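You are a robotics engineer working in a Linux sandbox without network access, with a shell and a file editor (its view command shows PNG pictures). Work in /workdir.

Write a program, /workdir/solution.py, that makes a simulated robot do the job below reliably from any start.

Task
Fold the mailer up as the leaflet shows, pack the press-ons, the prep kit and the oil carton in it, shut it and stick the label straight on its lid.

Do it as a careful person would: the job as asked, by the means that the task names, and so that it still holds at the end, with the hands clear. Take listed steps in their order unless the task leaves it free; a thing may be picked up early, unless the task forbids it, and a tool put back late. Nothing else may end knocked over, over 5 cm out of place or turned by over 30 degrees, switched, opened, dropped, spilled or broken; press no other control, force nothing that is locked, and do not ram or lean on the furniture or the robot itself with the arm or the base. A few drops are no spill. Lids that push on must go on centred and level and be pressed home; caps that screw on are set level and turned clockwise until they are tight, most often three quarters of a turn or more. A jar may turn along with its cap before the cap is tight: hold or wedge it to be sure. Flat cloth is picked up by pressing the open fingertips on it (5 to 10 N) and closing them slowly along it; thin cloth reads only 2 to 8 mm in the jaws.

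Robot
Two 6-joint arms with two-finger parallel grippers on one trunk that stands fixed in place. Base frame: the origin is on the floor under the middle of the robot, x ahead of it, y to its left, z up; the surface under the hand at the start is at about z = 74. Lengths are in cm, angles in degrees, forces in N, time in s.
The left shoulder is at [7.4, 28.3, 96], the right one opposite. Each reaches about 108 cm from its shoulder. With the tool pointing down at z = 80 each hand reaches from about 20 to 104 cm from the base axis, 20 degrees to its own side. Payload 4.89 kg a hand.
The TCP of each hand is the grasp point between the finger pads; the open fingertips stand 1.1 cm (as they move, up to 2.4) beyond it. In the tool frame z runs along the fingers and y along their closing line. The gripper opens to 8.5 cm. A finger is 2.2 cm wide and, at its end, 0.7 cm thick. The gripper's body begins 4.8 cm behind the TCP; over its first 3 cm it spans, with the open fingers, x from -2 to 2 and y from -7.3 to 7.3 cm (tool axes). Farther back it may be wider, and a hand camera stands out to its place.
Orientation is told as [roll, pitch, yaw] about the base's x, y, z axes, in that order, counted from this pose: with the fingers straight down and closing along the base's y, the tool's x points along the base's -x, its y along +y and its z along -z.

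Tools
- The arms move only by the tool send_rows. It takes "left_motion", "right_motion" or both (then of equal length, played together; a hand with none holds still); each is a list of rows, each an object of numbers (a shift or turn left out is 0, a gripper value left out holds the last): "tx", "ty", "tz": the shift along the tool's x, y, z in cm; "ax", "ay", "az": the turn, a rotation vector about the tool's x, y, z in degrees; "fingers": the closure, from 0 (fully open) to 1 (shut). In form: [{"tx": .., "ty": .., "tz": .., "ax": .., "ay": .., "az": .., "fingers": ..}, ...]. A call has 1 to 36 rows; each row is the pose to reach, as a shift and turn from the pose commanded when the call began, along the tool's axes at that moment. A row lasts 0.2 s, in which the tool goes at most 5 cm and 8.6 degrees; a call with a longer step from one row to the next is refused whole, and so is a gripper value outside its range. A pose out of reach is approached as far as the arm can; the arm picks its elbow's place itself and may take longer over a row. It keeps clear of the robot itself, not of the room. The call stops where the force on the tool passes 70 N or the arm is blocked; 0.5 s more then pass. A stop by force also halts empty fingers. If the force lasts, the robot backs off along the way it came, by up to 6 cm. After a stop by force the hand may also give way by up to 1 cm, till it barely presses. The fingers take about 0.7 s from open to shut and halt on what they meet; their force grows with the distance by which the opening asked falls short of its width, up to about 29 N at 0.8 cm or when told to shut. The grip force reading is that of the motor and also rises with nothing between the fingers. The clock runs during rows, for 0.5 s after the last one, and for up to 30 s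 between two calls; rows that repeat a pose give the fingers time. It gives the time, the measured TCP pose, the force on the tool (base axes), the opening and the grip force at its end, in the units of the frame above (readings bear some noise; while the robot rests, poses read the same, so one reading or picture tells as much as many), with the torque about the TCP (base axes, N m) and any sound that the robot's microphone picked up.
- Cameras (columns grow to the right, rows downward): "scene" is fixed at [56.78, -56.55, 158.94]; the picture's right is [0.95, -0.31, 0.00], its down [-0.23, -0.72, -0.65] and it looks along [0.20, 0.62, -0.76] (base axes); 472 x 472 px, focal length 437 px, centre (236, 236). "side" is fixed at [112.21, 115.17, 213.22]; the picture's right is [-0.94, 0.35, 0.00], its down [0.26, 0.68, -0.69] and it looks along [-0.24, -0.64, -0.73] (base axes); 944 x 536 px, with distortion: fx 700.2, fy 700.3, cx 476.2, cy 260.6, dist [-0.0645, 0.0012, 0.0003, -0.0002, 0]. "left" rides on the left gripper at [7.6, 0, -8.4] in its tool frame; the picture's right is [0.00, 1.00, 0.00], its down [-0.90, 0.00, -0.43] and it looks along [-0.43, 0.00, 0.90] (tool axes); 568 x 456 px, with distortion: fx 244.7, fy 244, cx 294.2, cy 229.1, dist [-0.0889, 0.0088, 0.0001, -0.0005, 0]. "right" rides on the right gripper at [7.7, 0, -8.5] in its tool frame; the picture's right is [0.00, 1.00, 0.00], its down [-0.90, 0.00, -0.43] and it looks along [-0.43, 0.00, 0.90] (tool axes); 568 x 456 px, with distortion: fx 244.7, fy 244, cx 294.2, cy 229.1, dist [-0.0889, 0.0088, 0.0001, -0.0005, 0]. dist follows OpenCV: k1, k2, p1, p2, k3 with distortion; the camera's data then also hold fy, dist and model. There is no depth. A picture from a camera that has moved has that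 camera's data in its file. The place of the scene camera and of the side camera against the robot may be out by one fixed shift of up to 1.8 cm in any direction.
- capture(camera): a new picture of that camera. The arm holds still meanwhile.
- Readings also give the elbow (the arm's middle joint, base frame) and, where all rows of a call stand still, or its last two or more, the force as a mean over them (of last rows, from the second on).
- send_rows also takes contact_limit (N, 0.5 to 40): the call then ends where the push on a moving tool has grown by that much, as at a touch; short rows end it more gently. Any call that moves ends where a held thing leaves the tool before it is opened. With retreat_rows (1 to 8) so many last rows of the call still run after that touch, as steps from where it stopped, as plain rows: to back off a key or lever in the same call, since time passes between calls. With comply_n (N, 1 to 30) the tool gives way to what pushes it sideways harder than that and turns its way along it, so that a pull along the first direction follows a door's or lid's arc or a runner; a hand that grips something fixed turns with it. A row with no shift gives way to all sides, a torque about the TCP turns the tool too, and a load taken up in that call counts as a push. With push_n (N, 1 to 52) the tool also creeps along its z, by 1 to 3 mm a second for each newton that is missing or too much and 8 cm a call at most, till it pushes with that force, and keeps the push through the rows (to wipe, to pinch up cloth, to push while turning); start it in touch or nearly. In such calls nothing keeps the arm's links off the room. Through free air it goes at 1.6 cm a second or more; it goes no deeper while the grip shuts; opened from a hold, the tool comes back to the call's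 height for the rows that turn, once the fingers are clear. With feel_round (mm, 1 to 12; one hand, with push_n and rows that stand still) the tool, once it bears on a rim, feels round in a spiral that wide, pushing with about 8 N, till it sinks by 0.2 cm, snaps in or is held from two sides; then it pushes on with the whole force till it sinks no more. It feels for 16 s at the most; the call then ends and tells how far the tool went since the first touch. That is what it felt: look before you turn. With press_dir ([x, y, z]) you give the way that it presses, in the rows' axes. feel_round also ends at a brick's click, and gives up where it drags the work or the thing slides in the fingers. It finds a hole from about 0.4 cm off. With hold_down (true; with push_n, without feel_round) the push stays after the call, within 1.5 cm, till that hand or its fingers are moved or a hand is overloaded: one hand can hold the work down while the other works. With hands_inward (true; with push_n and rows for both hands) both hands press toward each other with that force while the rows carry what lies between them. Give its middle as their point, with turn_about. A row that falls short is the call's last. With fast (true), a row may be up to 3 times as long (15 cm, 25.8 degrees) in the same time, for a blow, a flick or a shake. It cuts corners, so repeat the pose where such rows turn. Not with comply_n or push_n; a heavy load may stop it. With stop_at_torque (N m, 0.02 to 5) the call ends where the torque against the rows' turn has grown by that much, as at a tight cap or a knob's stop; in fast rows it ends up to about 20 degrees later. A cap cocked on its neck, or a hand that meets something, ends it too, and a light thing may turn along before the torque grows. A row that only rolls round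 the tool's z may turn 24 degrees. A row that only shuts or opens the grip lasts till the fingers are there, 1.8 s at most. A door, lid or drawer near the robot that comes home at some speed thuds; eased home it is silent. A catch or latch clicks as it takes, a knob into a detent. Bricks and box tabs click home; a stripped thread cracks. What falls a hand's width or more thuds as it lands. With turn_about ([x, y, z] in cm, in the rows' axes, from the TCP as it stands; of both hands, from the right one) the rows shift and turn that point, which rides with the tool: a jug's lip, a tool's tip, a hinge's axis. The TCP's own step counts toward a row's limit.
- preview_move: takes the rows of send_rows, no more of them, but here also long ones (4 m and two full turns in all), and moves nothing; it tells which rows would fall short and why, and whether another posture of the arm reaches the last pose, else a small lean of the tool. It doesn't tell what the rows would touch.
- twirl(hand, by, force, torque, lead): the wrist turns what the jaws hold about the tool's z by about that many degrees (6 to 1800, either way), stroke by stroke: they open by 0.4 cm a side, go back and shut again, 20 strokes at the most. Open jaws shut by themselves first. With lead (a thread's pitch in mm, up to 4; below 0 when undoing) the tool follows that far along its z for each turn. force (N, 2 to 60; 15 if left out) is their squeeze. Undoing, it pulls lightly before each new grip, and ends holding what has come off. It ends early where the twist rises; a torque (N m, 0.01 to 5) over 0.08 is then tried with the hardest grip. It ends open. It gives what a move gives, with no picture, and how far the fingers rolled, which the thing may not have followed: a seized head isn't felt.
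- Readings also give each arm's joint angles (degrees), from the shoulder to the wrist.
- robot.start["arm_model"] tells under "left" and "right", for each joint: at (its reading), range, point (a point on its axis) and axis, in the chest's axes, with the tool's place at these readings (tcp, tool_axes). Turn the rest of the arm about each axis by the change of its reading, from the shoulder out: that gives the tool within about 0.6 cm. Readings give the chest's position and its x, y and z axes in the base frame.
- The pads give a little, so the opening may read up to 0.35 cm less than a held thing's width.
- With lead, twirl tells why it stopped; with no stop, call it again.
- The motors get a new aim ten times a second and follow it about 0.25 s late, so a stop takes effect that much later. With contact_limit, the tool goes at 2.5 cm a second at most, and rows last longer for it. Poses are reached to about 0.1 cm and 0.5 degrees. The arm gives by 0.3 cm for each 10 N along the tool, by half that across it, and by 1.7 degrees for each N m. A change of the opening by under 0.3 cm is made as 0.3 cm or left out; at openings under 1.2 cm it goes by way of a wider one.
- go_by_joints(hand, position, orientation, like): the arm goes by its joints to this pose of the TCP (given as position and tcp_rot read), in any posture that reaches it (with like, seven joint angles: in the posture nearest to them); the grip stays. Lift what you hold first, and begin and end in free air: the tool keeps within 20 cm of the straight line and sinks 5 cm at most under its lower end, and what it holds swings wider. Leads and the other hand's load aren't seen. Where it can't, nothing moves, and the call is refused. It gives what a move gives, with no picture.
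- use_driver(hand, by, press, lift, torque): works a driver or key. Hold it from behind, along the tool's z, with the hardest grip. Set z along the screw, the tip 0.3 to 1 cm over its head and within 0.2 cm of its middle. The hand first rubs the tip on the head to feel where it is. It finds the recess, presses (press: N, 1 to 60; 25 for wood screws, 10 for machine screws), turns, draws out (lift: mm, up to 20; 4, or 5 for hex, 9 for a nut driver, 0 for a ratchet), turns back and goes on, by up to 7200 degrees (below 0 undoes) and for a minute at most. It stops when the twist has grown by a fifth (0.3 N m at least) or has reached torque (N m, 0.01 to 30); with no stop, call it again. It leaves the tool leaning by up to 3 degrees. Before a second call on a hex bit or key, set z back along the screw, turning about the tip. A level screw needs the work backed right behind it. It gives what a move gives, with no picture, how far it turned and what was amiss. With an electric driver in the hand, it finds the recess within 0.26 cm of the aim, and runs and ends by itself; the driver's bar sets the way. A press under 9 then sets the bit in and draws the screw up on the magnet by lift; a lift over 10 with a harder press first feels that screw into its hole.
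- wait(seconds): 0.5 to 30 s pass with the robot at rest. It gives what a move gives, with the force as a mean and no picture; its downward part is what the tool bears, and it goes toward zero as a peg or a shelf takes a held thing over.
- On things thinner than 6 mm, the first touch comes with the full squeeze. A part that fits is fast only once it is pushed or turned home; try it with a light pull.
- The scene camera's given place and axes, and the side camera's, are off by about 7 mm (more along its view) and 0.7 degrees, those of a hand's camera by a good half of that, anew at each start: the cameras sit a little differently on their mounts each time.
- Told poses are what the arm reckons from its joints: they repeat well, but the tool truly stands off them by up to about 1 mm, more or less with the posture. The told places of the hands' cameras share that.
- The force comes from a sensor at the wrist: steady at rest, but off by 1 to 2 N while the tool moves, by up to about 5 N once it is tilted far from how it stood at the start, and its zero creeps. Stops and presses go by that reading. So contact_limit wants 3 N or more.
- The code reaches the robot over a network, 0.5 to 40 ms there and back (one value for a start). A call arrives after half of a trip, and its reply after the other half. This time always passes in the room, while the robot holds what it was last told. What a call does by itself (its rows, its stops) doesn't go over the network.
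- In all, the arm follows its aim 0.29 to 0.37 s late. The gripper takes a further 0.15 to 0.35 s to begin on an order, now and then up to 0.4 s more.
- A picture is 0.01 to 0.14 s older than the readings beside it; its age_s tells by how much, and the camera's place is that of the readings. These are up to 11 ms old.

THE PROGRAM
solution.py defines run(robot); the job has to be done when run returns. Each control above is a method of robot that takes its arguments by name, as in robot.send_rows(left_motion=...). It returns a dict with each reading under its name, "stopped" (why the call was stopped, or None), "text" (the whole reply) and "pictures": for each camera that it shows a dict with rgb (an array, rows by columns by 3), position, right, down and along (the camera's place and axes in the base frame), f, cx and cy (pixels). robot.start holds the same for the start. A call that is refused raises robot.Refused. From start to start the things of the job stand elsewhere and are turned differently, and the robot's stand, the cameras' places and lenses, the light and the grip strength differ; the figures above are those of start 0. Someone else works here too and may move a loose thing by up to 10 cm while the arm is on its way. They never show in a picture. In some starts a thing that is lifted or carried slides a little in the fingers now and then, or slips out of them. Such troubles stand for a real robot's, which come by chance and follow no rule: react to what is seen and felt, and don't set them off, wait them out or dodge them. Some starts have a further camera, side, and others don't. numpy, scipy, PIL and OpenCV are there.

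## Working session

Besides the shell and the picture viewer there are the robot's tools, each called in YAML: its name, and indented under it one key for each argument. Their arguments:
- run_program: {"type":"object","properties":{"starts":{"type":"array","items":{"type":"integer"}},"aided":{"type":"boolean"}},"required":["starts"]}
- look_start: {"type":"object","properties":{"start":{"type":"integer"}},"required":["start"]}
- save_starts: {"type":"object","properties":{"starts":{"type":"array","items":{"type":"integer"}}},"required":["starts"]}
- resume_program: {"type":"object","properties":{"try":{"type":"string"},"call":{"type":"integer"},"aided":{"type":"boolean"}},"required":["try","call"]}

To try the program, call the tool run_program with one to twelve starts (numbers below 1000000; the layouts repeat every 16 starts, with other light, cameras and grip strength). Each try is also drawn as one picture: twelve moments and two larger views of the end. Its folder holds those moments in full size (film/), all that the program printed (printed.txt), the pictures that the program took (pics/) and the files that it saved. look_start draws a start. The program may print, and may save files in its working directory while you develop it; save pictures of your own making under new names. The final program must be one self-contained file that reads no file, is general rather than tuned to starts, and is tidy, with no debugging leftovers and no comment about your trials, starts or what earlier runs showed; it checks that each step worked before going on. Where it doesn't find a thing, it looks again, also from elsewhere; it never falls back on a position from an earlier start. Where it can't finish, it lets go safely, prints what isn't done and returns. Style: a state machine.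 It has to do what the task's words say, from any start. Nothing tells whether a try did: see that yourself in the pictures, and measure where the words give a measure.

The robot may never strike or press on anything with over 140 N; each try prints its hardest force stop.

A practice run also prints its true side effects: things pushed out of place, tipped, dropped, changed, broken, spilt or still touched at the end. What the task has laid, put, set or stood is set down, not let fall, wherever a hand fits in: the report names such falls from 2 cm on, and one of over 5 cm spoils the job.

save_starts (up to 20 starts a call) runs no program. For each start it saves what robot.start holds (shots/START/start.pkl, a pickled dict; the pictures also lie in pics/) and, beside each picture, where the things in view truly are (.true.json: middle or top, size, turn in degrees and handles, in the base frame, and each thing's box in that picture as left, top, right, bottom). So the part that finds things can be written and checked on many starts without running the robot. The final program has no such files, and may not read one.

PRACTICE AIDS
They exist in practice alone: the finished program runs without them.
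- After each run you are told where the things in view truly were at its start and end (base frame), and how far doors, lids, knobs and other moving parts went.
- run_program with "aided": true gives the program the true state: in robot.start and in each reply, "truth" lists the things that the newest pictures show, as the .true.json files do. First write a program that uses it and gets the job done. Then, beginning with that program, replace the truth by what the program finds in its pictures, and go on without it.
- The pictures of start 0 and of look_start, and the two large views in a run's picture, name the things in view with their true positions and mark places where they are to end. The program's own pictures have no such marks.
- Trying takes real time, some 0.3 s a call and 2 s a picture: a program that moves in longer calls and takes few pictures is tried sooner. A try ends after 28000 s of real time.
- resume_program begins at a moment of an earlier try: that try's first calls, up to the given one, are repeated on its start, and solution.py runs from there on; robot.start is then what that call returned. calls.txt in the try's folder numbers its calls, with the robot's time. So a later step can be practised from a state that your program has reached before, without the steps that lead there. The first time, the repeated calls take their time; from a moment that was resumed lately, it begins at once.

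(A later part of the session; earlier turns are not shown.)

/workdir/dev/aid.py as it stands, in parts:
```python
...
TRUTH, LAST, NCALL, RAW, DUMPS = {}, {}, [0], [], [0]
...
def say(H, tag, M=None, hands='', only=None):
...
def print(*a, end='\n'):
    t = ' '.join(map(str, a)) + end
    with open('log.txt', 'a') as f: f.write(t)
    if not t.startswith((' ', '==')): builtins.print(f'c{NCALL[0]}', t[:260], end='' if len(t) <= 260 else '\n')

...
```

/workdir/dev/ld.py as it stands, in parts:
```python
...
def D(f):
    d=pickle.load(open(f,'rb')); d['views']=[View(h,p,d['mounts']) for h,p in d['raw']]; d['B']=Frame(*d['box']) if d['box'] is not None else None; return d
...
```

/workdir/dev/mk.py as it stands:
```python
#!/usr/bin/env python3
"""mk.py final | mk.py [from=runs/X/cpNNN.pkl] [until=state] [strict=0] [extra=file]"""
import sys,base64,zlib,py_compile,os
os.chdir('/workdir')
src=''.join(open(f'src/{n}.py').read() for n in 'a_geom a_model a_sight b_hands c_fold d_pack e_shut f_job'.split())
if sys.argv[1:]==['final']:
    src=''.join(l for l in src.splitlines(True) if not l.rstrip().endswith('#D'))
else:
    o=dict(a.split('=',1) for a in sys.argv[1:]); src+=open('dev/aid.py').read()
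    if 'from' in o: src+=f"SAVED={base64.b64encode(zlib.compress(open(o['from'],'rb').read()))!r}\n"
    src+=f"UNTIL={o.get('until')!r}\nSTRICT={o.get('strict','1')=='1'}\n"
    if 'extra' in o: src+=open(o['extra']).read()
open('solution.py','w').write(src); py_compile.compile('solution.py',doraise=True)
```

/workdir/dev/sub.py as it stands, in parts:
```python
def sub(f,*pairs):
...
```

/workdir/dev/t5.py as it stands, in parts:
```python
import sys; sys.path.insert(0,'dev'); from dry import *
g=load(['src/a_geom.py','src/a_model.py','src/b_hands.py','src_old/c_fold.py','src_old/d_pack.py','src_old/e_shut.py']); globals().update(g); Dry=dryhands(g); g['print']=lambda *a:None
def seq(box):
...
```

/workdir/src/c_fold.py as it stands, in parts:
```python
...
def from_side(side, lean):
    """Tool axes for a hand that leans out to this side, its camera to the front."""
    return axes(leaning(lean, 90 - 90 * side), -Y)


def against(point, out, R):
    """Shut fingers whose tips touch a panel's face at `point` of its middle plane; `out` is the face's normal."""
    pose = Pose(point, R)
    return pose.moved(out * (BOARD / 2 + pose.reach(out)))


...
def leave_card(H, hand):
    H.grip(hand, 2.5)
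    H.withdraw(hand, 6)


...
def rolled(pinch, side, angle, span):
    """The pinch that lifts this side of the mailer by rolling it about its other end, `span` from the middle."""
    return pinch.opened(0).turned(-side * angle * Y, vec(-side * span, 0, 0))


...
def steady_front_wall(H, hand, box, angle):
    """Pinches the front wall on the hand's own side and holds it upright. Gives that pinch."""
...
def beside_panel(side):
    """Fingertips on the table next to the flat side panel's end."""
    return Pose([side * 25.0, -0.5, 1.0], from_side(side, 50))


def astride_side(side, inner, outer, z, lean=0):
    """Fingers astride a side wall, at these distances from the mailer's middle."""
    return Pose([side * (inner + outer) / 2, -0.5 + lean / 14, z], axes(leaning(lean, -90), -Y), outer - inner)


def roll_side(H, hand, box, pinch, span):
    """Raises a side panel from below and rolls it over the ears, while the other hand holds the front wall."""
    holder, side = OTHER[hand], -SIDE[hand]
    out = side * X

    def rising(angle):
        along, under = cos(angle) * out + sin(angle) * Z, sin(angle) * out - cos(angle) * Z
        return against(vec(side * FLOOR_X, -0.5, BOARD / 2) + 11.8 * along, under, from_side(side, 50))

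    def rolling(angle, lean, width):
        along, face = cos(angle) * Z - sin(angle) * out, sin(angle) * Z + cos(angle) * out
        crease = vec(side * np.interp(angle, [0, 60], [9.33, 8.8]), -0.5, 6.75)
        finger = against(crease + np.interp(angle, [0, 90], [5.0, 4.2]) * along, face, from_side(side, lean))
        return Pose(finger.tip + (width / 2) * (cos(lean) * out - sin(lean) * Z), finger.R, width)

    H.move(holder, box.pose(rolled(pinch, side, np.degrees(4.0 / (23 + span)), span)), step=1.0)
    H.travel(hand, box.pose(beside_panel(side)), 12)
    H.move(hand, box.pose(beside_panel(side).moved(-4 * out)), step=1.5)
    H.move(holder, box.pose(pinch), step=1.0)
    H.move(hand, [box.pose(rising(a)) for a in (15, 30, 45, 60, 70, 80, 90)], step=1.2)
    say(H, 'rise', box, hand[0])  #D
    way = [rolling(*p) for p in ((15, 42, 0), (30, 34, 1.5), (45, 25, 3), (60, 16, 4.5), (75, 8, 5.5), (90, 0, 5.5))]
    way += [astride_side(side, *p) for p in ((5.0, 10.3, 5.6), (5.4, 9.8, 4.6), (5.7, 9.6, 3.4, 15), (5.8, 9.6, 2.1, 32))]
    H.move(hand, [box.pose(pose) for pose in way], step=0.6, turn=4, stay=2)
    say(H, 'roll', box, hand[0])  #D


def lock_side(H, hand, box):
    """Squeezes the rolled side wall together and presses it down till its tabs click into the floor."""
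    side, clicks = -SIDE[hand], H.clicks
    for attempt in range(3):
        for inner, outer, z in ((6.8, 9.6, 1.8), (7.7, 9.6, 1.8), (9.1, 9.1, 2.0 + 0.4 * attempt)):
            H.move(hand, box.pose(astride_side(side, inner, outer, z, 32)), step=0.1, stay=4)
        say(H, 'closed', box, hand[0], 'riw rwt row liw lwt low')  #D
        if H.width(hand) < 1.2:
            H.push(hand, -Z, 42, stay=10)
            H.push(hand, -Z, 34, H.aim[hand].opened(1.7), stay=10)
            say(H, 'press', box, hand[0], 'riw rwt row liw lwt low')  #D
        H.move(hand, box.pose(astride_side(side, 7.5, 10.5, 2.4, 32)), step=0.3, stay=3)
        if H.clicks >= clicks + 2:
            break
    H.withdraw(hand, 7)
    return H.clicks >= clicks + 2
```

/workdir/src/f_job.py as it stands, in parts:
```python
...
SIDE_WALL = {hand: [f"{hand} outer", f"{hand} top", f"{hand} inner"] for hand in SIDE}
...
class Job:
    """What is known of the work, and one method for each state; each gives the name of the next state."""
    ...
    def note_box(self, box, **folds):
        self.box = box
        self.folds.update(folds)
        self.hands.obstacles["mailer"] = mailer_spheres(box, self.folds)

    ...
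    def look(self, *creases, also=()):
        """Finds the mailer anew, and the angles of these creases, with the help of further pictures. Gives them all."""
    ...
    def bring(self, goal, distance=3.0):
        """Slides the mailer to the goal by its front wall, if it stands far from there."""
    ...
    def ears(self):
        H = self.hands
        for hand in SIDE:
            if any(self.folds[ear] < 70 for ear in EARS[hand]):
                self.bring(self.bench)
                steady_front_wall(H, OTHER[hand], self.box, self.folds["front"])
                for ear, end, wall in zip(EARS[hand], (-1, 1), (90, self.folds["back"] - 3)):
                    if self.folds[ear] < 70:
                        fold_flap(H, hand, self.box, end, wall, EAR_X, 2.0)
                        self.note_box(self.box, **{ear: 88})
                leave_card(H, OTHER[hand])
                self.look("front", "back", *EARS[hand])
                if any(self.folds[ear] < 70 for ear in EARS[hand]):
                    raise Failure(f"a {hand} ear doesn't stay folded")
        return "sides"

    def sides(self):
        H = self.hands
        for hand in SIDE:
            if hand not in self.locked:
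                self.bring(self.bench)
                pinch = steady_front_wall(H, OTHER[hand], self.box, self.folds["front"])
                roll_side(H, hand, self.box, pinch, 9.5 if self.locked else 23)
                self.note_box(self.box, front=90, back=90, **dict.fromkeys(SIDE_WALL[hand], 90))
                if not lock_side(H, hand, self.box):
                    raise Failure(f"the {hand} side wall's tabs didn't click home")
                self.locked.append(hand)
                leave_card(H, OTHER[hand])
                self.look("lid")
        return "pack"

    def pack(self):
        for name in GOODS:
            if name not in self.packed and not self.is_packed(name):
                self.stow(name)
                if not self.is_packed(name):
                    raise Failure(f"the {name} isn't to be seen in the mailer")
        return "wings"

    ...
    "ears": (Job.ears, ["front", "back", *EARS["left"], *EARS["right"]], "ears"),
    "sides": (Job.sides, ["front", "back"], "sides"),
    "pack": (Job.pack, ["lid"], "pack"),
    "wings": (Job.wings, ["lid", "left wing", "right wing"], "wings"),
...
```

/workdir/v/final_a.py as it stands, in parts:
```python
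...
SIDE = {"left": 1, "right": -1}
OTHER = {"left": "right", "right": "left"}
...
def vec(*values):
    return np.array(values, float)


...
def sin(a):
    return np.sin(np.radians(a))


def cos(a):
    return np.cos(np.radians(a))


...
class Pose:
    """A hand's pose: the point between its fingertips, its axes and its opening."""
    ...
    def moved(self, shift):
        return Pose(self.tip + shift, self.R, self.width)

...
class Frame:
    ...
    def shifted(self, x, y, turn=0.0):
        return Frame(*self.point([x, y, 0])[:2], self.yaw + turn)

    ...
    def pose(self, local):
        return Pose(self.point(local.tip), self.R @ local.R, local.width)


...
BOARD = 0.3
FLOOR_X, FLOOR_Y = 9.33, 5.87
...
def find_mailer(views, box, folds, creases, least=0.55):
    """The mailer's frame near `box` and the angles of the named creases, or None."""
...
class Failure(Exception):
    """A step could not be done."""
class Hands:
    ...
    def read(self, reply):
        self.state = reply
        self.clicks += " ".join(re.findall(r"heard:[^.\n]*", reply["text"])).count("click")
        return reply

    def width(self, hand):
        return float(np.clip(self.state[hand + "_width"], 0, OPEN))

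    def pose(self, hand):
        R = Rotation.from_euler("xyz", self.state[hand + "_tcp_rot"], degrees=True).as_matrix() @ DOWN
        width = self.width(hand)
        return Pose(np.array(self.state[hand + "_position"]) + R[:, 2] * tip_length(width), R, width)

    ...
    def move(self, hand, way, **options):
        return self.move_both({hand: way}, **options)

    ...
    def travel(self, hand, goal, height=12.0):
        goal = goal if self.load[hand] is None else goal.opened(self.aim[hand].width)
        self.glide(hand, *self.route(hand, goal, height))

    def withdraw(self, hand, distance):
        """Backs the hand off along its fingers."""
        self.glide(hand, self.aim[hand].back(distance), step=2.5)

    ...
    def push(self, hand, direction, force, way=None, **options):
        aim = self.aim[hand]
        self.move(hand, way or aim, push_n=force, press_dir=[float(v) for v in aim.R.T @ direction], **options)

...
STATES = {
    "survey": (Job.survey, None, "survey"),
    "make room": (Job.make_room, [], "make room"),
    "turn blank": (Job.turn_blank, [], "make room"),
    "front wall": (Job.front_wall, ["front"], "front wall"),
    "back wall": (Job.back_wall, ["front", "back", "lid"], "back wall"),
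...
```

```bash
cd /workdir && ls runs | tail -45 | tr '\n' ' '; echo; grep -H -A3 "left the tool" runs/0[3-5]*/log.txt runs/0[3-5]*/printed.txt 2>/dev/null | grep -v CLOSE | cut -c1-330 | head -50; cat v/x.py
```

```text
032_start6 033_start6 034_start6 035_start6 036_start6 037_start6 038_start6 039_start16 039_start20 039_start23 039_start26 039_start28 039_start29 039_start30 039_start31 040_start6 041_start6 042_start6 043_start6 044_start6 045_start39 045_start42 045_start44 045_start46 046_start42 047_start39 047_start42 047_start44 047_start46 048_start48 048_start49 048_start50 048_start51 048_start52 048_start53 049_start48 049_start49 049_start54 049_start56 049_start57 049_start59 049_start61 049_start63 050_start101 051_start48 
runs/045_start39/log.txt:make room: stopped in row 7 (left hand): the held thing left the tool; the commanded pose is now the measured one
runs/045_start39/log.txt- [failed] c45 L[-45.8,-8.3,3.7] F[0,0,0] w2.60 R[39.0,2.8,32.0] F[0,1,0] w8.53 off[0.2,-0.1]0 
runs/045_start39/log.txt-== make room c50 t=94
runs/045_start39/log.txt- look c54 [ 73.2 -12.1 -97.5] err(0.02,-0.02,0.5) q0.90
--
runs/048_start48/log.txt:pack: stopped in row 17 (left hand): the held thing left the tool; the commanded pose is now the measured one
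runs/048_start48/log.txt- [failed] c241 L[-24.1,2.8,4.1] F[-1,0,0] w2.55 R[16.3,4.5,28.0] F[1,-2,-1] w3.04 off[-0.0,0.2]-0 
runs/048_start48/log.txt-== pack c246 t=574
runs/048_start48/log.txt- look c250 [ 66.8   0.2 -92. ] err(-0.14,0.00,0.0) q0.86 lid=-1/0
--
runs/049_start56/log.txt:pack: stopped in row 8 (left hand): the held thing left the tool; the commanded pose is now the measured one
runs/049_start56/log.txt- [failed] c281 L[-28.8,9.0,3.8] F[0,0,-1] w2.64 R[16.4,4.2,28.0] F[0,0,3] w3.01 off[0.0,0.2]-0 rwt=95
runs/049_start56/log.txt-== pack c286 t=678
runs/049_start56/log.txt- look c290 [ 59.4  13.7 -91.7] err(-0.17,0.02,0.3) q0.81 lid=-1/0
--
runs/049_start61/log.txt:pack: stopped in row 1 (left hand): the held thing left the tool; the commanded pose is now the measured one
runs/049_start61/log.txt- [failed] c249 L[-2.8,0.5,2.4] F[1,-1,0] w4.21 R[16.1,5.5,28.0] F[-1,0,1] w3.04 off[0.1,0.0]0 riw=85 rwt=94
runs/049_start61/log.txt-== pack c254 t=611
--
runs/040_start6/printed.txt:   STOP 141 in row 2 (right hand): the held thing left the tool; the commanded pose is now the measured one
runs/040_start6/printed.txt- look c146 [ 63.5   0.4 -93.1] err(0.08,0.12,-0.1) q0.84 front=74/75 back=90/89 lid=-0/0
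runs/040_start6/printed.txt-== ears c146 t=337
runs/040_start6/printed.txt- [flap] c154 L[-6.0,-3.1,2.2] F[-3,0,-1] w0.00 off[0.1,-0.1]0 bw=85 lbe=-12 lfe=153
--
runs/040_start6/printed.txt:   STOP 209 in row 7 (left hand): the held thing left the tool; the commanded pose is now the measured one
runs/040_start6/printed.txt- [closed] c211 L[-9.2,-0.8,6.4] F[-7,-1,1] w0.00 off[0.8,0.0]-1 liw=-5 low=91 lwt=16 row=0
runs/040_start6/printed.txt- [press] c213 L[-9.5,-0.7,6.0] F[-21,-6,32] w1.73 off[0.9,0.0]-1 liw=-14 low=91 lwt=22 row=0
runs/040_start6/printed.txt- [closed] c217 L[-10.1,-0.3,5.6] F[-6,-6,18] w0.00 off[1.0,0.1]-2 liw=-4 low=83 lwt=17 row=0
--
runs/041_start6/printed.txt:   STOP 209 in row 5 (left hand): the held thing left the tool; the commanded pose is now the measured one
runs/041_start6/printed.txt- [closed] c211 L[-8.9,-0.9,6.5] F[-6,-2,2] w0.72 off[0.8,0.0]-1 liw=-6 low=90 lwt=16 row=0
runs/041_start6/printed.txt- [press] c213 L[-9.4,-0.7,5.9] F[-22,-5,33] w1.73 off[1.1,0.0]-1 liw=-15 low=91 lwt=22 row=0
runs/041_start6/printed.txt- [closed] c217 L[-10.0,-0.4,5.6] F[-5,-7,19] w0.00 off[1.2,0.1]-2 liw=-7 low=82 lwt=20 row=0
--
runs/044_start6/printed.txt:   STOP 230 in row 10 (right hand): the held thing left the tool; the commanded pose is now the measured one
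runs/044_start6/printed.txt- [closed] c232 R[9.0,1.8,2.0] F[-5,-4,0] w0.93 off[0.1,0.1]-1 liw=86 low=90 lwt=93 riw=108 row=90 rwt=72
runs/044_start6/printed.txt-   SOUND 233 heard: click, click
runs/044_start6/printed.txt- [press] c234 R[9.0,1.7,1.1] F[-2,-9,33] w1.65 off[-0.0,0.1]-1 liw=86 low=90 lwt=93 riw=86 row=90 rwt=95
--
runs/045_start39/printed.txt:c45 make room: stopped in row 7 (left hand): the held thing left the tool; the commanded pose is now the measured one
runs/045_start39/printed.txt-Traceback (most recent call last):
runs/045_start39/printed.txt-  File "<frozen runpy>", line 203, in _run_module_as_main
runs/045_start39/printed.txt-  File "<frozen runpy>", line 88, in _run_code
--
runs/048_start48/printed.txt:c241 pack: stopped in row 17 (left hand): the held thing left the tool; the commanded pose is now the measured one
runs/048_start48/printed.txt-c367 The mailer is folded, packed, shut and labelled.
--
runs/049_start56/printed.txt:c281 pack: stopped in row 8 (left hand): the held thing left the tool; the commanded pose is now the measured one
runs/049_start56/printed.txt-c292 MOVED prep kit [  69.   42. -150.] [  75.   46. -131.]
runs/049_start56/printed.txt-c423 The mailer is folded, packed, shut and labelled.
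def lock_side(H, hand, box):
    side = -SIDE[hand]
    for inner, outer, z in ((6.8, 9.6, 1.8), (7.7, 9.6, 1.8), (9.1, 9.1, 2.0)):
        H.move(hand, box.pose(astride_side(side, inner, outer, z, 32)), step=0.1, stay=4)
    H.push(hand, -Z, 20, stay=10)
    H.move(hand, box.pose(astride_side(side, 7.5, 10.5, 2.4, 32)), step=0.3, stay=3)
    H.withdraw(hand, 7)
    return False
def sides2(self):
    if self.folds['left outer'] == 0: return Job.sides(self)
    say(self.hands, 'rest', self.box, 'l'); self.look('left outer', 'left top', 'left inner'); snap(self.hands, 'scene'); return 'pack'
STATES['sides'] = (sides2, ['front', 'back', 'left outer', 'left inner'], 'sides')
```

```bash
cd /workdir && cat dev/sub.py && cp -r src v/src_bak1 && python - <<'EOF'
exec(open('dev/sub.py').read())
sub('c_fold.py',
('def roll_side(', 'def lock_side(', '''def roll_side(H, hand, box, pinch, span):
    """Raises a side panel from below and rolls it over the ears, while the other hand holds the front wall."""
    holder, side = OTHER[hand], -SIDE[hand]
    out = side * X

    def rising(angle):
        along, under = cos(angle) * out + sin(angle) * Z, sin(angle) * out - cos(angle) * Z
        return against(vec(side * FLOOR_X, -0.5, BOARD / 2) + 11.8 * along, under, from_side(side, 50))

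    def rolling(angle, lean, width):
        along, face = cos(angle) * Z - sin(angle) * out, sin(angle) * Z + cos(angle) * out
        crease = vec(side * np.interp(angle, [0, 60], [9.33, 8.8]), -0.5, 6.75)
        finger = against(crease + np.interp(angle, [0, 90], [5.0, 4.2]) * along, face, from_side(side, lean))
        return Pose(finger.tip + (width / 2) * (cos(lean) * out - sin(lean) * Z), finger.R, width)

    H.move(holder, box.pose(rolled(pinch, side, np.degrees(4.0 / (23 + span)), span)), step=1.0)
    H.travel(hand, box.pose(beside_panel(side)), 12)
    H.move(hand, box.pose(beside_panel(side).moved(-4 * out)), step=1.5)
    H.move(holder, box.pose(pinch), step=1.0)
    H.move(hand, [box.pose(rising(a)) for a in (15, 30, 45, 60, 70, 80, 90)], step=1.2)
    say(H, 'rise', box, hand[0])  #D
    way = [rolling(*p) for p in ((15, 42, 0), (30, 34, 1.5), (45, 25, 3), (60, 16, 4.5), (75, 8, 5.5), (90, 0, 5.5))]
    H.move(hand, [box.pose(pose) for pose in way], step=0.6, turn=4)


def catch_side(H, hand, box):
    """Takes up a side panel that has been rolled and has sprung back: one finger rights it, the other rolls it again."""
    side = -SIDE[hand]

    def spanning(x, z, lean, width):
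        return box.pose(Pose([side * (x - width / 2 * cos(lean)), -0.5, z + width / 2 * sin(lean)], from_side(side, lean), width))

    H.travel(hand, spanning(19, 3.5, 50, 8.3), 14)
    H.move(hand, [spanning(*p) for p in ((14, 3.5, 50, 8.3), (9.7, 5, 45, 8), (9.8, 5.5, 20, 6))], step=0.6, turn=4)


'''),
('''    side, clicks = -SIDE[hand], H.clicks
    for attempt in range(3):
''','''    side, clicks = -SIDE[hand], H.clicks
    way = [astride_side(side, *p) for p in ((5.0, 10.3, 5.6), (5.4, 9.8, 4.6), (5.7, 9.6, 3.4, 15), (5.8, 9.6, 2.1, 32))]
    H.move(hand, [box.pose(pose) for pose in way], step=0.6, turn=4, stay=2)
    say(H, 'roll', box, hand[0])  #D
    for attempt in range(3):
'''),
('''        if H.width(hand) < 1.2:
''','''        if H.width(hand) < 0.6:
            raise Failure(f"the {hand} side wall isn't between the fingers")
        if H.width(hand) < 1.2:
'''),
('''        if H.clicks >= clicks + 2:
            break
    H.withdraw(hand, 7)
    return H.clicks >= clicks + 2
''','''        if H.clicks >= clicks + 2:
            H.withdraw(hand, 7)
            return
    raise Failure(f"the {hand} side wall's tabs don't click home")
'''))
sub('f_job.py',
('    def sides(self):','    def pack(self):','''    def side_wall(self, hand):
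        H, (_, top, inner) = self.hands, SIDE_WALL[hand]
        self.bring(self.bench)
        pinch = steady_front_wall(H, OTHER[hand], self.box, self.folds["front"])
        if self.folds[top] + self.folds[inner] < 50:
            roll_side(H, hand, self.box, pinch, 9.5 if self.locked else 23)
        else:
            catch_side(H, hand, self.box)
        self.note_box(self.box, front=90, back=90, **dict.fromkeys(SIDE_WALL[hand], 90))
        lock_side(H, hand, self.box)
        self.locked.append(hand)
        leave_card(H, OTHER[hand])

    def left_side(self):
        if "left" not in self.locked:
            self.side_wall("left")
        self.look("lid")
        return "right side"

    def right_side(self):
        if "right" not in self.locked:
            self.side_wall("right")
        self.look("lid")
        return "pack"

'''),
('        return "sides"','        return "left side"'),
('''    "sides": (Job.sides, ["front", "back"], "sides"),
''','''    "left side": (Job.left_side, ["front", "back", *SIDE_WALL["left"]], "left side"),
    "right side": (Job.right_side, SIDE_WALL["right"], "right side"),
'''))
EOF
grep -n "closed\]" runs/04[7-9]*/log.txt | sed -E 's/.*(start[0-9]+).* w([0-9.]+) .*/\2/' | sort -n | uniq -c | tr '\n' ' '; cat runs/051_start48/log.txt | cut -c1-200; tail -8 runs/051_start48/calls.txt | cut -c1-200
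```

```text
def sub(f,*pairs):
    f='/workdir/src/'+f if '/' not in f else f
    s=open(f).read()
    for p in pairs:
        if len(p)==3:
            a,e,b=p; assert s.count(a)==1,(f,a,s.count(a)); i=s.index(a); j=s.index(e,i+1); s=s[:i]+b+s[j:]
        else:
            a,b=p; assert s.count(a)==1,(f,a,s.count(a)); s=s.replace(a,b)
    open(f,'w').write(s)
      1 0.28       2 0.32       9 0.91      16 0.92       7 0.93       4 0.94       1 0.95       3 0.96       5 0.97       2 1.00 == sides c169 t=407
   CLOSE c174 left travel<roll_side {'oil carton': 0.7}
 [rise] c178 L[-9.9,-0.5,11.8] F[0,1,-1] w0.00 off[0.0,0.1]-1 liw=5 low=84 lwt=6
 [roll] c179 L[-7.7,1.8,2.2] F[-3,1,6] w3.88 off[0.0,0.1]-1 bw=79 liw=103 lwt=49
sides: the left side wall's tabs didn't click home
 [failed] c185 L[-9.1,-1.9,7.4] F[-1,0,1] w3.04 R[4.6,-5.8,3.8] F[1,-2,-1] w0.30 off[-0.1,-0.0]0 liw=75 low=78 lwt=36
== sides c192 t=458
 look c196 [ 67.1   0.  -89. ] err(-0.06,0.01,0.0) q0.69 front=73/74 back=81/81 left outer=52/51 left inner=87/71
 [rest] c196 L[-16.7,4.0,28.1] F[0,1,-1] w3.04 off[0.0,0.1]-0 lbe=86 liw=71 low=51 lwt=34
 look c200 [ 67.2  -0.  -89. ] err(-0.02,-0.02,-0.0) q0.79 left outer=52/51 left top=73/34 left inner=73/71
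== pack c201 t=467
194 464.1 s send_rows
195 464.1 s capture
196 464.2 s capture
197 465.6 s send_rows
198 466.9 s send_rows
199 466.9 s capture
200 467.0 s capture
201 467.1 s capture
```

```bash
cd /workdir && cat > v/x.py <<'EOF'
_lock = lock_side
DONE = set()
def lock_side(H, hand, box):
    if hand in DONE: return _lock(H, hand, box)
    DONE.add(hand)
    side = -SIDE[hand]
    way = [astride_side(side, *p) for p in ((5.0, 10.3, 5.6), (5.4, 9.8, 4.6), (5.7, 9.6, 3.4, 15), (5.8, 9.6, 2.1, 32))]
    H.move(hand, [box.pose(pose) for pose in way], step=0.6, turn=4, stay=2)
    for inner, outer, z in ((6.8, 9.6, 1.8), (7.7, 9.6, 1.8), (9.1, 9.1, 2.0)):
        H.move(hand, box.pose(astride_side(side, inner, outer, z, 32)), step=0.1, stay=4)
    H.push(hand, -Z, 20, stay=10)
    H.move(hand, box.pose(astride_side(side, 7.5, 10.5, 2.4, 32)), step=0.3, stay=3)
    raise Failure('test')
STATES['sides'] = STATES['left side']
EOF
python dev/mk.py from=runs/049_start48/cp169.pkl until=pack strict=0 extra=v/x.py; cat dev/ld.py; ls runs/049_start48/*.pkl | xargs -n1 basename | tr '\n' ' '
```

```text
import sys,pickle,time,glob; sys.path.insert(0,'/workdir/dev'); from dry import *
g=load([f'/workdir/src/{n}.py' for n in 'a_geom a_model a_sight b_hands c_fold d_pack e_shut f_job'.split()]); g['LAST']={}; globals().update(g)
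np.set_printoptions(precision=2,suppress=True,linewidth=160)
def D(f):
    d=pickle.load(open(f,'rb')); d['views']=[View(h,p,d['mounts']) for h,p in d['raw']]; d['B']=Frame(*d['box']) if d['box'] is not None else None; return d
def draw(view,rgb,faces,col=(0,255,0)):
    im=rgb.copy()
    for f in faces: cv2.polylines(im,[np.round(view.project(f)*16).astype(np.int32)],True,col,1,cv2.LINE_AA,4)
    return im
def undist(p):
    f,(rows,columns)=p['f'],p['rgb'].shape[:2]
    lens=vec([f,0,p['cx']],[0,p.get('fy',f),p['cy']],[0,0,1]); ideal=vec([f,0,columns*.6],[0,f,rows*.6],[0,0,1])
    u,v=cv2.initUndistortRectifyMap(lens,np.array(p.get('dist',np.zeros(5))),None,ideal,(int(1.2*columns),int(.96*rows)),cv2.CV_32FC1)
    return cv2.remap(p['rgb'],u,v,cv2.INTER_CUBIC)
def save(ims,cols,path='/workdir/v/m.png'):
    h=max(i.shape[0] for i in ims); w=max(i.shape[1] for i in ims)
    ims=[np.pad(i if i.ndim==3 else np.dstack([i]*3),((0,h-i.shape[0]),(0,w-i.shape[1]),(0,0))) for i in ims]
    ims+= [ims[0]*0]*(-len(ims)%cols)
    cv2.imwrite(path,np.vstack([np.hstack(ims[k:k+cols]) for k in range(0,len(ims),cols)])[...,::-1])
import json
def pic(f):
    p=json.load(open(f[:-4]+'.json')); p['rgb']=cv2.imread(f)[...,::-1].copy(); return ('left' if 'left' in f.split('/')[-1] else 'right'),p
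def pics(run,a,b): return [pic(f) for f in sorted(glob.glob(f'/workdir/runs/{run}/pics/*.png')) if a<=int(f.split('/')[-1][:3])<=b and ('left' in f.split('/')[-1] or 'right' in f.split('/')[-1])]
all022.pkl cp000.pkl cp022.pkl cp059.pkl cp070.pkl cp089.pkl cp125.pkl cp169.pkl cp215.pkl cp270.pkl cp302.pkl cp327.pkl cp333.pkl cp361.pkl good024.pkl good035.pkl good046.pkl good217.pkl good236.pkl good254.pkl held224.pkl held243.pkl held261.pkl label329.pkl label336.pkl label365.pkl look059.pkl look070.pkl look089.pkl look125.pkl look147.pkl look169.pkl look192.pkl look215.pkl look234.pkl look252.pkl look270.pkl look286.pkl look302.pkl look327.pkl look365.pkl 
```

resume_program:
  try: "049_start48"
  call: 169
  aided: true

```text
start 48: the program ran to its end; ended at 929 s after 214 calls; force stops 0; side effects: none; picture: runs/052_start48/film.png
truly, at the start (base frame, cm): mailer middle [74.9, 5.5, 74.1], turned -108.0 degrees; press-ons middle [65.2, 43.6, 74.8], turned 152.0 degrees; mailer inside top [75.2, 5.3, 74.3], turned -108.0 degrees; prep kit middle [92.0, 29.4, 74.8], turned 131.0 degrees; oil carton middle [70.0, 31.4, 74.9], turned 37.0 degrees; label middle [89.5, -34.0, 81.5], turned -123.0 degrees; mailer right front ear middle [62.7, -2.8, 74.1], turned to -0.0 degrees (shut 90.0, open 0.0); mailer right inner wall middle [68.8, -13.3, 74.1], turned to 0.0 degrees (shut 90.0, open 0.0); mailer right wall top middle [69.9, -10.0, 74.1], turned to 0.0 degrees (shut 90.0, open 0.0); mailer right outer wall middle [71.0, -6.5, 74.1], turned to -0.0 degrees (shut 90.0, open 0.0); mailer front wall middle [66.2, 8.2, 74.1], turned to 0.0 degrees (shut 90.0, open 0.0); mailer right back ear middle [79.9, -8.4, 74.1], turned to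 0.0 degrees (shut 90.0, open 0.0); mailer back wall middle [83.6, 2.6, 74.1], turned to -0.0 degrees (shut 90.0, open 0.0); mailer left front ear middle [69.8, 19.3, 74.1], turned to -0.0 degrees (shut 90.0, open 0.0); mailer right lid wing middle [88.9, -10.2, 74.1], turned to 0.0 degrees (shut 90.0, open 0.0); mailer left inner wall middle [80.9, 24.2, 74.1], turned to 0.0 degrees (shut 90.0, open 0.0)
truly, at the end (base frame, cm): mailer middle [66.3, -0.6, 74.1], turned -89.0 degrees; press-ons middle [64.3, 46.6, 74.8], turned 152.0 degrees; mailer inside top [66.7, -0.6, 74.3], turned -89.0 degrees; prep kit middle [90.6, 38.5, 74.8], turned 131.0 degrees; oil carton middle [74.4, 38.4, 74.9], turned 36.0 degrees; label middle [89.5, -34.0, 81.5], turned -123.0 degrees; mailer right wall top middle [66.5, -9.6, 80.6], turned to 93.8 degrees (shut 90.0, open 0.0); mailer right front ear middle [63.2, -9.7, 77.3], turned to 89.5 degrees (shut 90.0, open 0.0); mailer right outer wall middle [66.5, -10.0, 77.4], turned to 89.6 degrees (shut 90.0, open 0.0); mailer right inner wall middle [66.4, -9.3, 77.4], turned to 85.6 degrees (shut 90.0, open 0.0); mailer left wall top middle [66.1, 8.4, 80.7], turned to 89.2 degrees (shut 90.0, open 0.0); mailer left front ear middle [62.8, 8.3, 77.3], turned to 89.5 degrees (shut 90.0, open 0.0); mailer right lid wing middle [72.4, -11.1, 86.4], turned to 0.6 degrees (shut 90.0, open 0.0); mailer left outer wall middle [66.1, 8.7, 77.4], turned to 89.6 degrees (shut 90.0, open 0.0); mailer left inner wall middle [66.1, 8.0, 77.5], turned to 90.2 degrees (shut 90.0, open 0.0); mailer front wall middle [60.4, -0.7, 77.4], turned to 89.6 degrees (shut 90.0, open 0.0)
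truly, parts that move: mailer right front ear turns from 90 (shut) to 0 (open) degrees: -0 at the start, -0 to 91.3 on the way, 89.5 at the end; mailer right inner wall turns from 90 (shut) to 0 (open) degrees: 0 at the start, 0 to 109.3 on the way, 85.6 at the end; mailer right wall top turns from 90 (shut) to 0 (open) degrees: 0 at the start, -0.9 to 98.3 on the way, 93.8 at the end; mailer right outer wall turns from 90 (shut) to 0 (open) degrees: -0 at the start, -0 to 90.5 on the way, 89.6 at the end; mailer front wall turns from 90 (shut) to 0 (open) degrees: 0 at the start, 0 to 90 on the way, 89.6 at the end; mailer right back ear turns from 90 (shut) to 0 (open) degrees: 0 at the start, 0 to 89.6 on the way, 89.5 at the end; mailer back wall turns from 90 (shut) to 0 (open) degrees: -0 at the start, -0 to 89.8 on the way, 89.8 at the end; mailer left front ear turns from 90 (shut) to 0 (open) degrees: -0 at the start, -0 to 91.1 on the way, 89.5 at the end
c185 sides: test
c232 right side: test
c268 right side: the right side wall's tabs don't click home
c304 right side: the right side wall's tabs don't click home
c340 right side: the right side wall's tabs don't click home
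c376 right side: the right side wall's tabs don't click home
c383 Not done: right side, pack, wings, shut, take label, stick label, check, sides
```

```bash
cd /workdir && cut -c1-190 runs/052_start48/log.txt | grep -v CLOSE | head -48
```

```text
== sides c169 t=407
 [rise] c178 L[-9.9,-0.4,11.9] F[0,1,-1] w0.00 off[-0.1,0.1]0 liw=5 low=84 lwt=6
sides: test
 [failed] c185 L[-9.1,1.7,1.5] F[-1,0,2] w3.00 R[4.6,-5.9,3.8] F[1,-2,-2] w0.27 off[-0.1,0.1]0 bw=82 liw=109 lwt=61
== left side c192 t=457
 look c196 [ 67.1   0.2 -89.8] err(0.03,-0.01,0.2) q0.84 front=73/74 back=82/82 left outer=53/52 left top=48/35 left inner=86/71
 [roll] c203 L[-7.8,1.8,2.0] F[-5,0,2] w3.00 off[0.2,0.2]-0 bw=82 liw=109 lwt=51
 [closed] c206 L[-9.0,1.8,1.9] F[1,-1,1] w0.91 off[-0.0,0.2]-0 liw=120 low=90 lwt=60 row=0
   SOUND 208 heard: click, click
 [press] c208 L[-9.0,1.7,1.1] F[0,-4,33] w1.63 off[-0.0,0.1]-0 liw=89 low=90 lwt=91 row=0
 look c216 [ 67.2   0.1 -89.6] err(-0.05,-0.01,0.4) q0.82 lid=-3/0
== right side c216 t=519
 [rise] c225 R[9.9,-0.5,11.9] F[3,-2,-2] w0.00 off[-0.1,0.1]1 riw=5 row=83 rwt=6
   SOUND 231 heard: click, click
right side: test
 [failed] c232 L[-4.5,-5.8,3.8] F[1,1,-1] w0.27 R[9.1,1.9,1.3] F[1,-2,-1] w2.96 off[-0.1,0.1]1 riw=94 rwt=85
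== right side c239 t=568
 look c243 [ 67.    0.2 -89.4] err(-0.21,-0.01,-0.4) q0.65 right outer=87/90 right top=91/85 right inner=90/94
 [roll] c250 R[7.8,1.7,2.1] F[2,-2,1] w3.88 off[-0.1,0.1]0 riw=94 rwt=85
 [closed] c253 R[9.0,1.7,1.9] F[-2,-2,0] w0.95 off[0.1,0.1]0 liw=89 low=90 lwt=90 riw=95 row=90 rwt=85
 [press] c255 R[9.0,1.6,1.1] F[0,-8,35] w1.63 off[-0.0,0.1]0 liw=90 low=90 lwt=90 riw=86 row=90 rwt=95
 [closed] c259 R[9.0,1.9,1.2] F[-5,-4,9] w0.95 off[-0.0,0.2]0 liw=90 low=90 lwt=90 riw=86 row=90 rwt=94
 [press] c261 R[9.0,1.9,1.1] F[-2,-6,34] w1.67 off[-0.0,0.2]0 liw=90 low=90 lwt=90 riw=86 row=90 rwt=95
 [closed] c265 R[9.1,1.8,1.2] F[-5,-4,3] w0.95 off[0.1,0.1]0 liw=90 low=90 lwt=90 riw=86 row=90 rwt=95
 [press] c267 R[9.1,1.8,1.1] F[-3,-6,33] w1.67 off[0.1,0.1]0 liw=90 low=90 lwt=90 riw=86 row=90 rwt=95
right side: the right side wall's tabs don't click home
 [failed] c268 L[-4.3,-5.9,3.9] F[6,3,-1] w0.27 R[9.1,1.8,1.3] F[0,-5,12] w3.00 off[0.1,0.1]0 riw=86 rwt=95
== right side c275 t=655
 look c279 [ 66.8   0.  -89. ] err(-0.28,0.02,-0.0) q0.64 right outer=86/90 right top=91/94 right inner=90/86
 [roll] c286 R[7.8,1.7,2.2] F[3,-3,2] w3.91 off[0.0,0.1]0 riw=86 rwt=93
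 [closed] c289 R[9.1,1.8,1.9] F[0,-3,-1] w0.95 off[0.1,0.1]0 liw=90 low=90 lwt=90 riw=88 row=90 rwt=93
 [press] c291 R[9.1,1.7,1.1] F[1,-7,35] w1.63 off[0.1,0.1]0 liw=90 low=90 lwt=90 riw=86 row=90 rwt=94
 [closed] c295 R[9.0,1.9,1.2] F[-2,-2,7] w0.95 off[0.0,0.1]0 liw=90 low=90 lwt=90 riw=86 row=90 rwt=94
 [press] c297 R[9.0,1.9,1.1] F[0,-7,34] w1.67 off[0.0,0.1]0 liw=90 low=90 lwt=90 riw=86 row=90 rwt=95
 [closed] c301 R[9.1,1.8,1.2] F[-5,-1,3] w0.95 off[0.1,0.1]0 liw=90 low=90 lwt=90 riw=86 row=90 rwt=94
 [press] c303 R[9.1,1.8,1.1] F[0,-7,35] w1.67 off[0.1,0.1]0 liw=90 low=90 lwt=90 riw=86 row=90 rwt=95
right side: the right side wall's tabs don't click home
 [failed] c304 L[-4.5,-5.9,3.8] F[4,1,-1] w0.27 R[9.1,1.8,1.3] F[-2,-2,10] w3.04 off[0.1,0.1]0 riw=86 rwt=95
== right side c311 t=742
 look c315 [ 66.5  -0.2 -89.1] err(-0.33,-0.03,-0.1) q0.64 right outer=87/90 right top=98/94 right inner=89/86
 [roll] c322 R[7.8,1.9,2.2] F[1,-2,1] w3.88 off[-0.0,0.1]0 riw=86 rwt=93
 [closed] c325 R[9.1,1.9,2.0] F[-2,-4,-1] w0.95 off[0.1,0.1]0 liw=90 low=90 lwt=90 riw=88 row=90 rwt=92
 [press] c327 R[9.0,1.7,1.1] F[1,-10,33] w1.63 off[0.1,0.1]0 liw=90 low=90 lwt=90 riw=86 row=90 rwt=94
 [closed] c331 R[9.0,1.9,1.2] F[-4,-4,7] w0.95 off[-0.0,0.1]0 liw=90 low=90 lwt=90 riw=86 row=90 rwt=94
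 [press] c333 R[9.0,1.8,1.1] F[0,-6,33] w1.63 off[-0.0,0.1]0 liw=90 low=90 lwt=90 riw=86 row=90 rwt=95
 [closed] c337 R[9.1,1.8,1.2] F[-4,-3,2] w0.95 off[0.1,0.1]0 liw=90 low=90 lwt=89 riw=86 row=90 rwt=94
 [press] c339 R[9.1,1.8,1.2] F[-1,-4,34] w1.67 off[0.1,0.1]0 liw=90 low=90 lwt=89 riw=86 row=90 rwt=95
right side: the right side wall's tabs don't click home
```

```bash
cd /workdir && python - <<'EOF'
exec(open('dev/sub.py').read())
sub('c_fold.py',
('''            H.withdraw(hand, 7)
            return
    raise Failure(f"the {hand} side wall's tabs don't click home")
''','''            break
    H.withdraw(hand, 7)
    return H.clicks >= clicks + 2
'''),
('''presses it down till its tabs click into the floor."""''','''presses it down. Tells whether its tabs clicked into the floor."""'''))
sub('f_job.py',
('    def side_wall(self, hand):','    def left_side(self):','''    def side_wall(self, hand):
        """Rolls a side wall and locks it. One that stands by itself is locked already and gives no more clicks."""
        H, (outer, top, inner) = self.hands, (self.folds[name] for name in SIDE_WALL[hand])
        self.bring(self.bench)
        pinch = steady_front_wall(H, OTHER[hand], self.box, self.folds["front"])
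        if top + inner < 50:
            roll_side(H, hand, self.box, pinch, 9.5 if self.locked else 23)
        else:
            catch_side(H, hand, self.box)
        self.note_box(self.box, front=90, back=90, **dict.fromkeys(SIDE_WALL[hand], 90))
        if not lock_side(H, hand, self.box) and (outer < 78 or top + inner < 150):
            raise Failure(f"the {hand} side wall's tabs don't click home")
        self.locked.append(hand)
        leave_card(H, OTHER[hand])

'''))
EOF
cat > v/t1.py <<'EOF'
exec(open('/workdir/dev/ld.py').read())
import re
for r in sorted(glob.glob('/workdir/runs/04[789]_*')):
    fs=sorted(glob.glob(r+'/label*.pkl'))
    if len(fs)<3: continue
    d=D(fs[-2]); t=d['truth']['mailer']
    out=[]
    for sh in ((0,0,0),(3,2,5),(-6,5,-10)):
        f=find_mailer(d['views'],d['B'].shifted(*sh),d['folds'],[],0.0)
        out.append(f"{np.round(f[0].values-d['B'].values,1)} q{LAST['quality']:.2f}")
    print(r[-11:],d['raw'][0][0],*out)
EOF
python v/t1.py
```

```text
047_start39 left [ 0.1  0.  -0.4] q0.74 [ 0.1 -0.  -0.4] q0.75 [0.1 5.4 0. ] q0.58
047_start42 left [ 0.3 -0.1 -0.2] q0.69 [ 0.3 -0.1 -0.2] q0.68 [ 0.5  5.2 -0.1] q0.51
047_start44 left [ 0.1 -0.   0.1] q0.67 [ 0.1 -0.   0.1] q0.66 [ 0.1 -0.  -0. ] q0.68
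047_start46 left [ 0.2 -0.  -0.7] q0.69 [ 0.2 -0.  -0.7] q0.69 [ 0.1 -0.  -0.7] q0.70
048_start48 left [ 0.2 -0.  -0.3] q0.67 [ 0.2 -0.   0.1] q0.65 [ 0.6  5.3 -0. ] q0.43
048_start50 left [ 0.1 -0.  -0.3] q0.64 [ 0.1 -0.  -0.3] q0.65 [ 0.1 -0.  -0.4] q0.64
048_start51 left [ 0.2  0.  -0.2] q0.63 [ 0.2 -0.  -0.3] q0.62 [ 0.3  5.7 -0. ] q0.43
048_start52 left [ 0.2 -0.2  0.2] q0.70 [ 0.3 -0.2  0. ] q0.68 [ 0.3 -0.2  0.1] q0.71
048_start53 left [ 0.1  0.1 -0.3] q0.65 [ 0.1  0.1 -0.3] q0.64 [ 0.2  0.1 -0.4] q0.66
049_start48 left [ 0.2 -0.  -0.5] q0.67 [ 0.2 -0.  -0.3] q0.71 [ 0.2  0.  -0.2] q0.70
049_start49 left [ 0.1 -0.1 -0.8] q0.67 [ 0.  -0.1 -0.9] q0.70 [ 0.  -0.1 -0.9] q0.65
049_start54 left [ 0.2 -0.1 -0.3] q0.67 [ 0.2 -0.1 -0.4] q0.65 [ 0.2 -0.1 -0.6] q0.65
049_start56 left [ 0.2 -0.  -0.3] q0.77 [ 0.2 -0.   0.1] q0.81 [ 0.2 -0.1 -0.3] q0.78
049_start57 left [ 0.1 -0.1 -0.3] q0.60 [ 0.1 -0.1 -0.6] q0.61 [ 0.5  5.8 -0.4] q0.39
049_start59 left [ 0.3 -0.1 -0.4] q0.69 [ 0.3 -0.1 -0.5] q0.68 [ 0.3 -0.1 -0.4] q0.68
049_start61 left [ 0.2 -0.1 -0.6] q0.64 [ 0.2 -0.1 -0.5] q0.62 [ 0.2 -0.1 -0.6] q0.65
049_start63 left [ 0.2 -0.2 -0.7] q0.69 [ 0.2 -0.1 -0.6] q0.72 [ 0.2 -0.1 -0.6] q0.77
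```

```bash
cd /workdir && grep -h "^  label" runs/04[789]_*/log.txt | grep -o "(array(\[[^]]*\]), [0-9.]*)$" | cut -c1-60
```

```text
(array([-2.000e-02,  2.600e-01,  4.200e-01,  3.978e+01]), 0.
(array([ 0.16,  0.27, -0.62, 39.79]), 0.7692307692307693)
(array([-4.000e-02,  1.600e-01, -2.000e-02,  4.024e+01]), 0.
(array([ 0.12,  0.14, -0.1 , 40.3 ]), 0.7619047619047619)
(array([2.000e-02, 3.000e-02, 1.000e-01, 4.002e+01]), 0.7692
(array([ 0.11,  0.04, -0.33, 39.67]), 0.746031746031746)
(array([-0.00e+00,  5.50e-01,  1.00e-02,  4.01e+01]), 0.7761
(array([ 0.16,  0.58, -0.19, 40.15]), 0.7777777777777778)
(array([-2.000e-02,  1.900e-01, -5.300e-01,  3.977e+01]), 0.
(array([ 0.06,  0.06,  0.57, 39.78]), 0.7538461538461538)
(array([ 0.09,  0.11,  0.36, 40.1 ]), 0.7692307692307693)
(array([ 0.26,  0.12, -0.89, 39.8 ]), 0.7741935483870968)
(array([-0.15,  0.18,  0.2 , 40.24]), 0.7692307692307693)
(array([-0.06,  0.23, -0.28, 40.03]), 0.7692307692307693)
(array([ 0.2 ,  0.15, -0.43, 39.82]), 0.7704918032786885)
(array([3.000e-02, 1.400e-01, 2.700e-01, 4.007e+01]), 0.7741
(array([ 1.00e-02,  6.00e-02, -1.50e-01,  3.96e+01]), 0.7692
```

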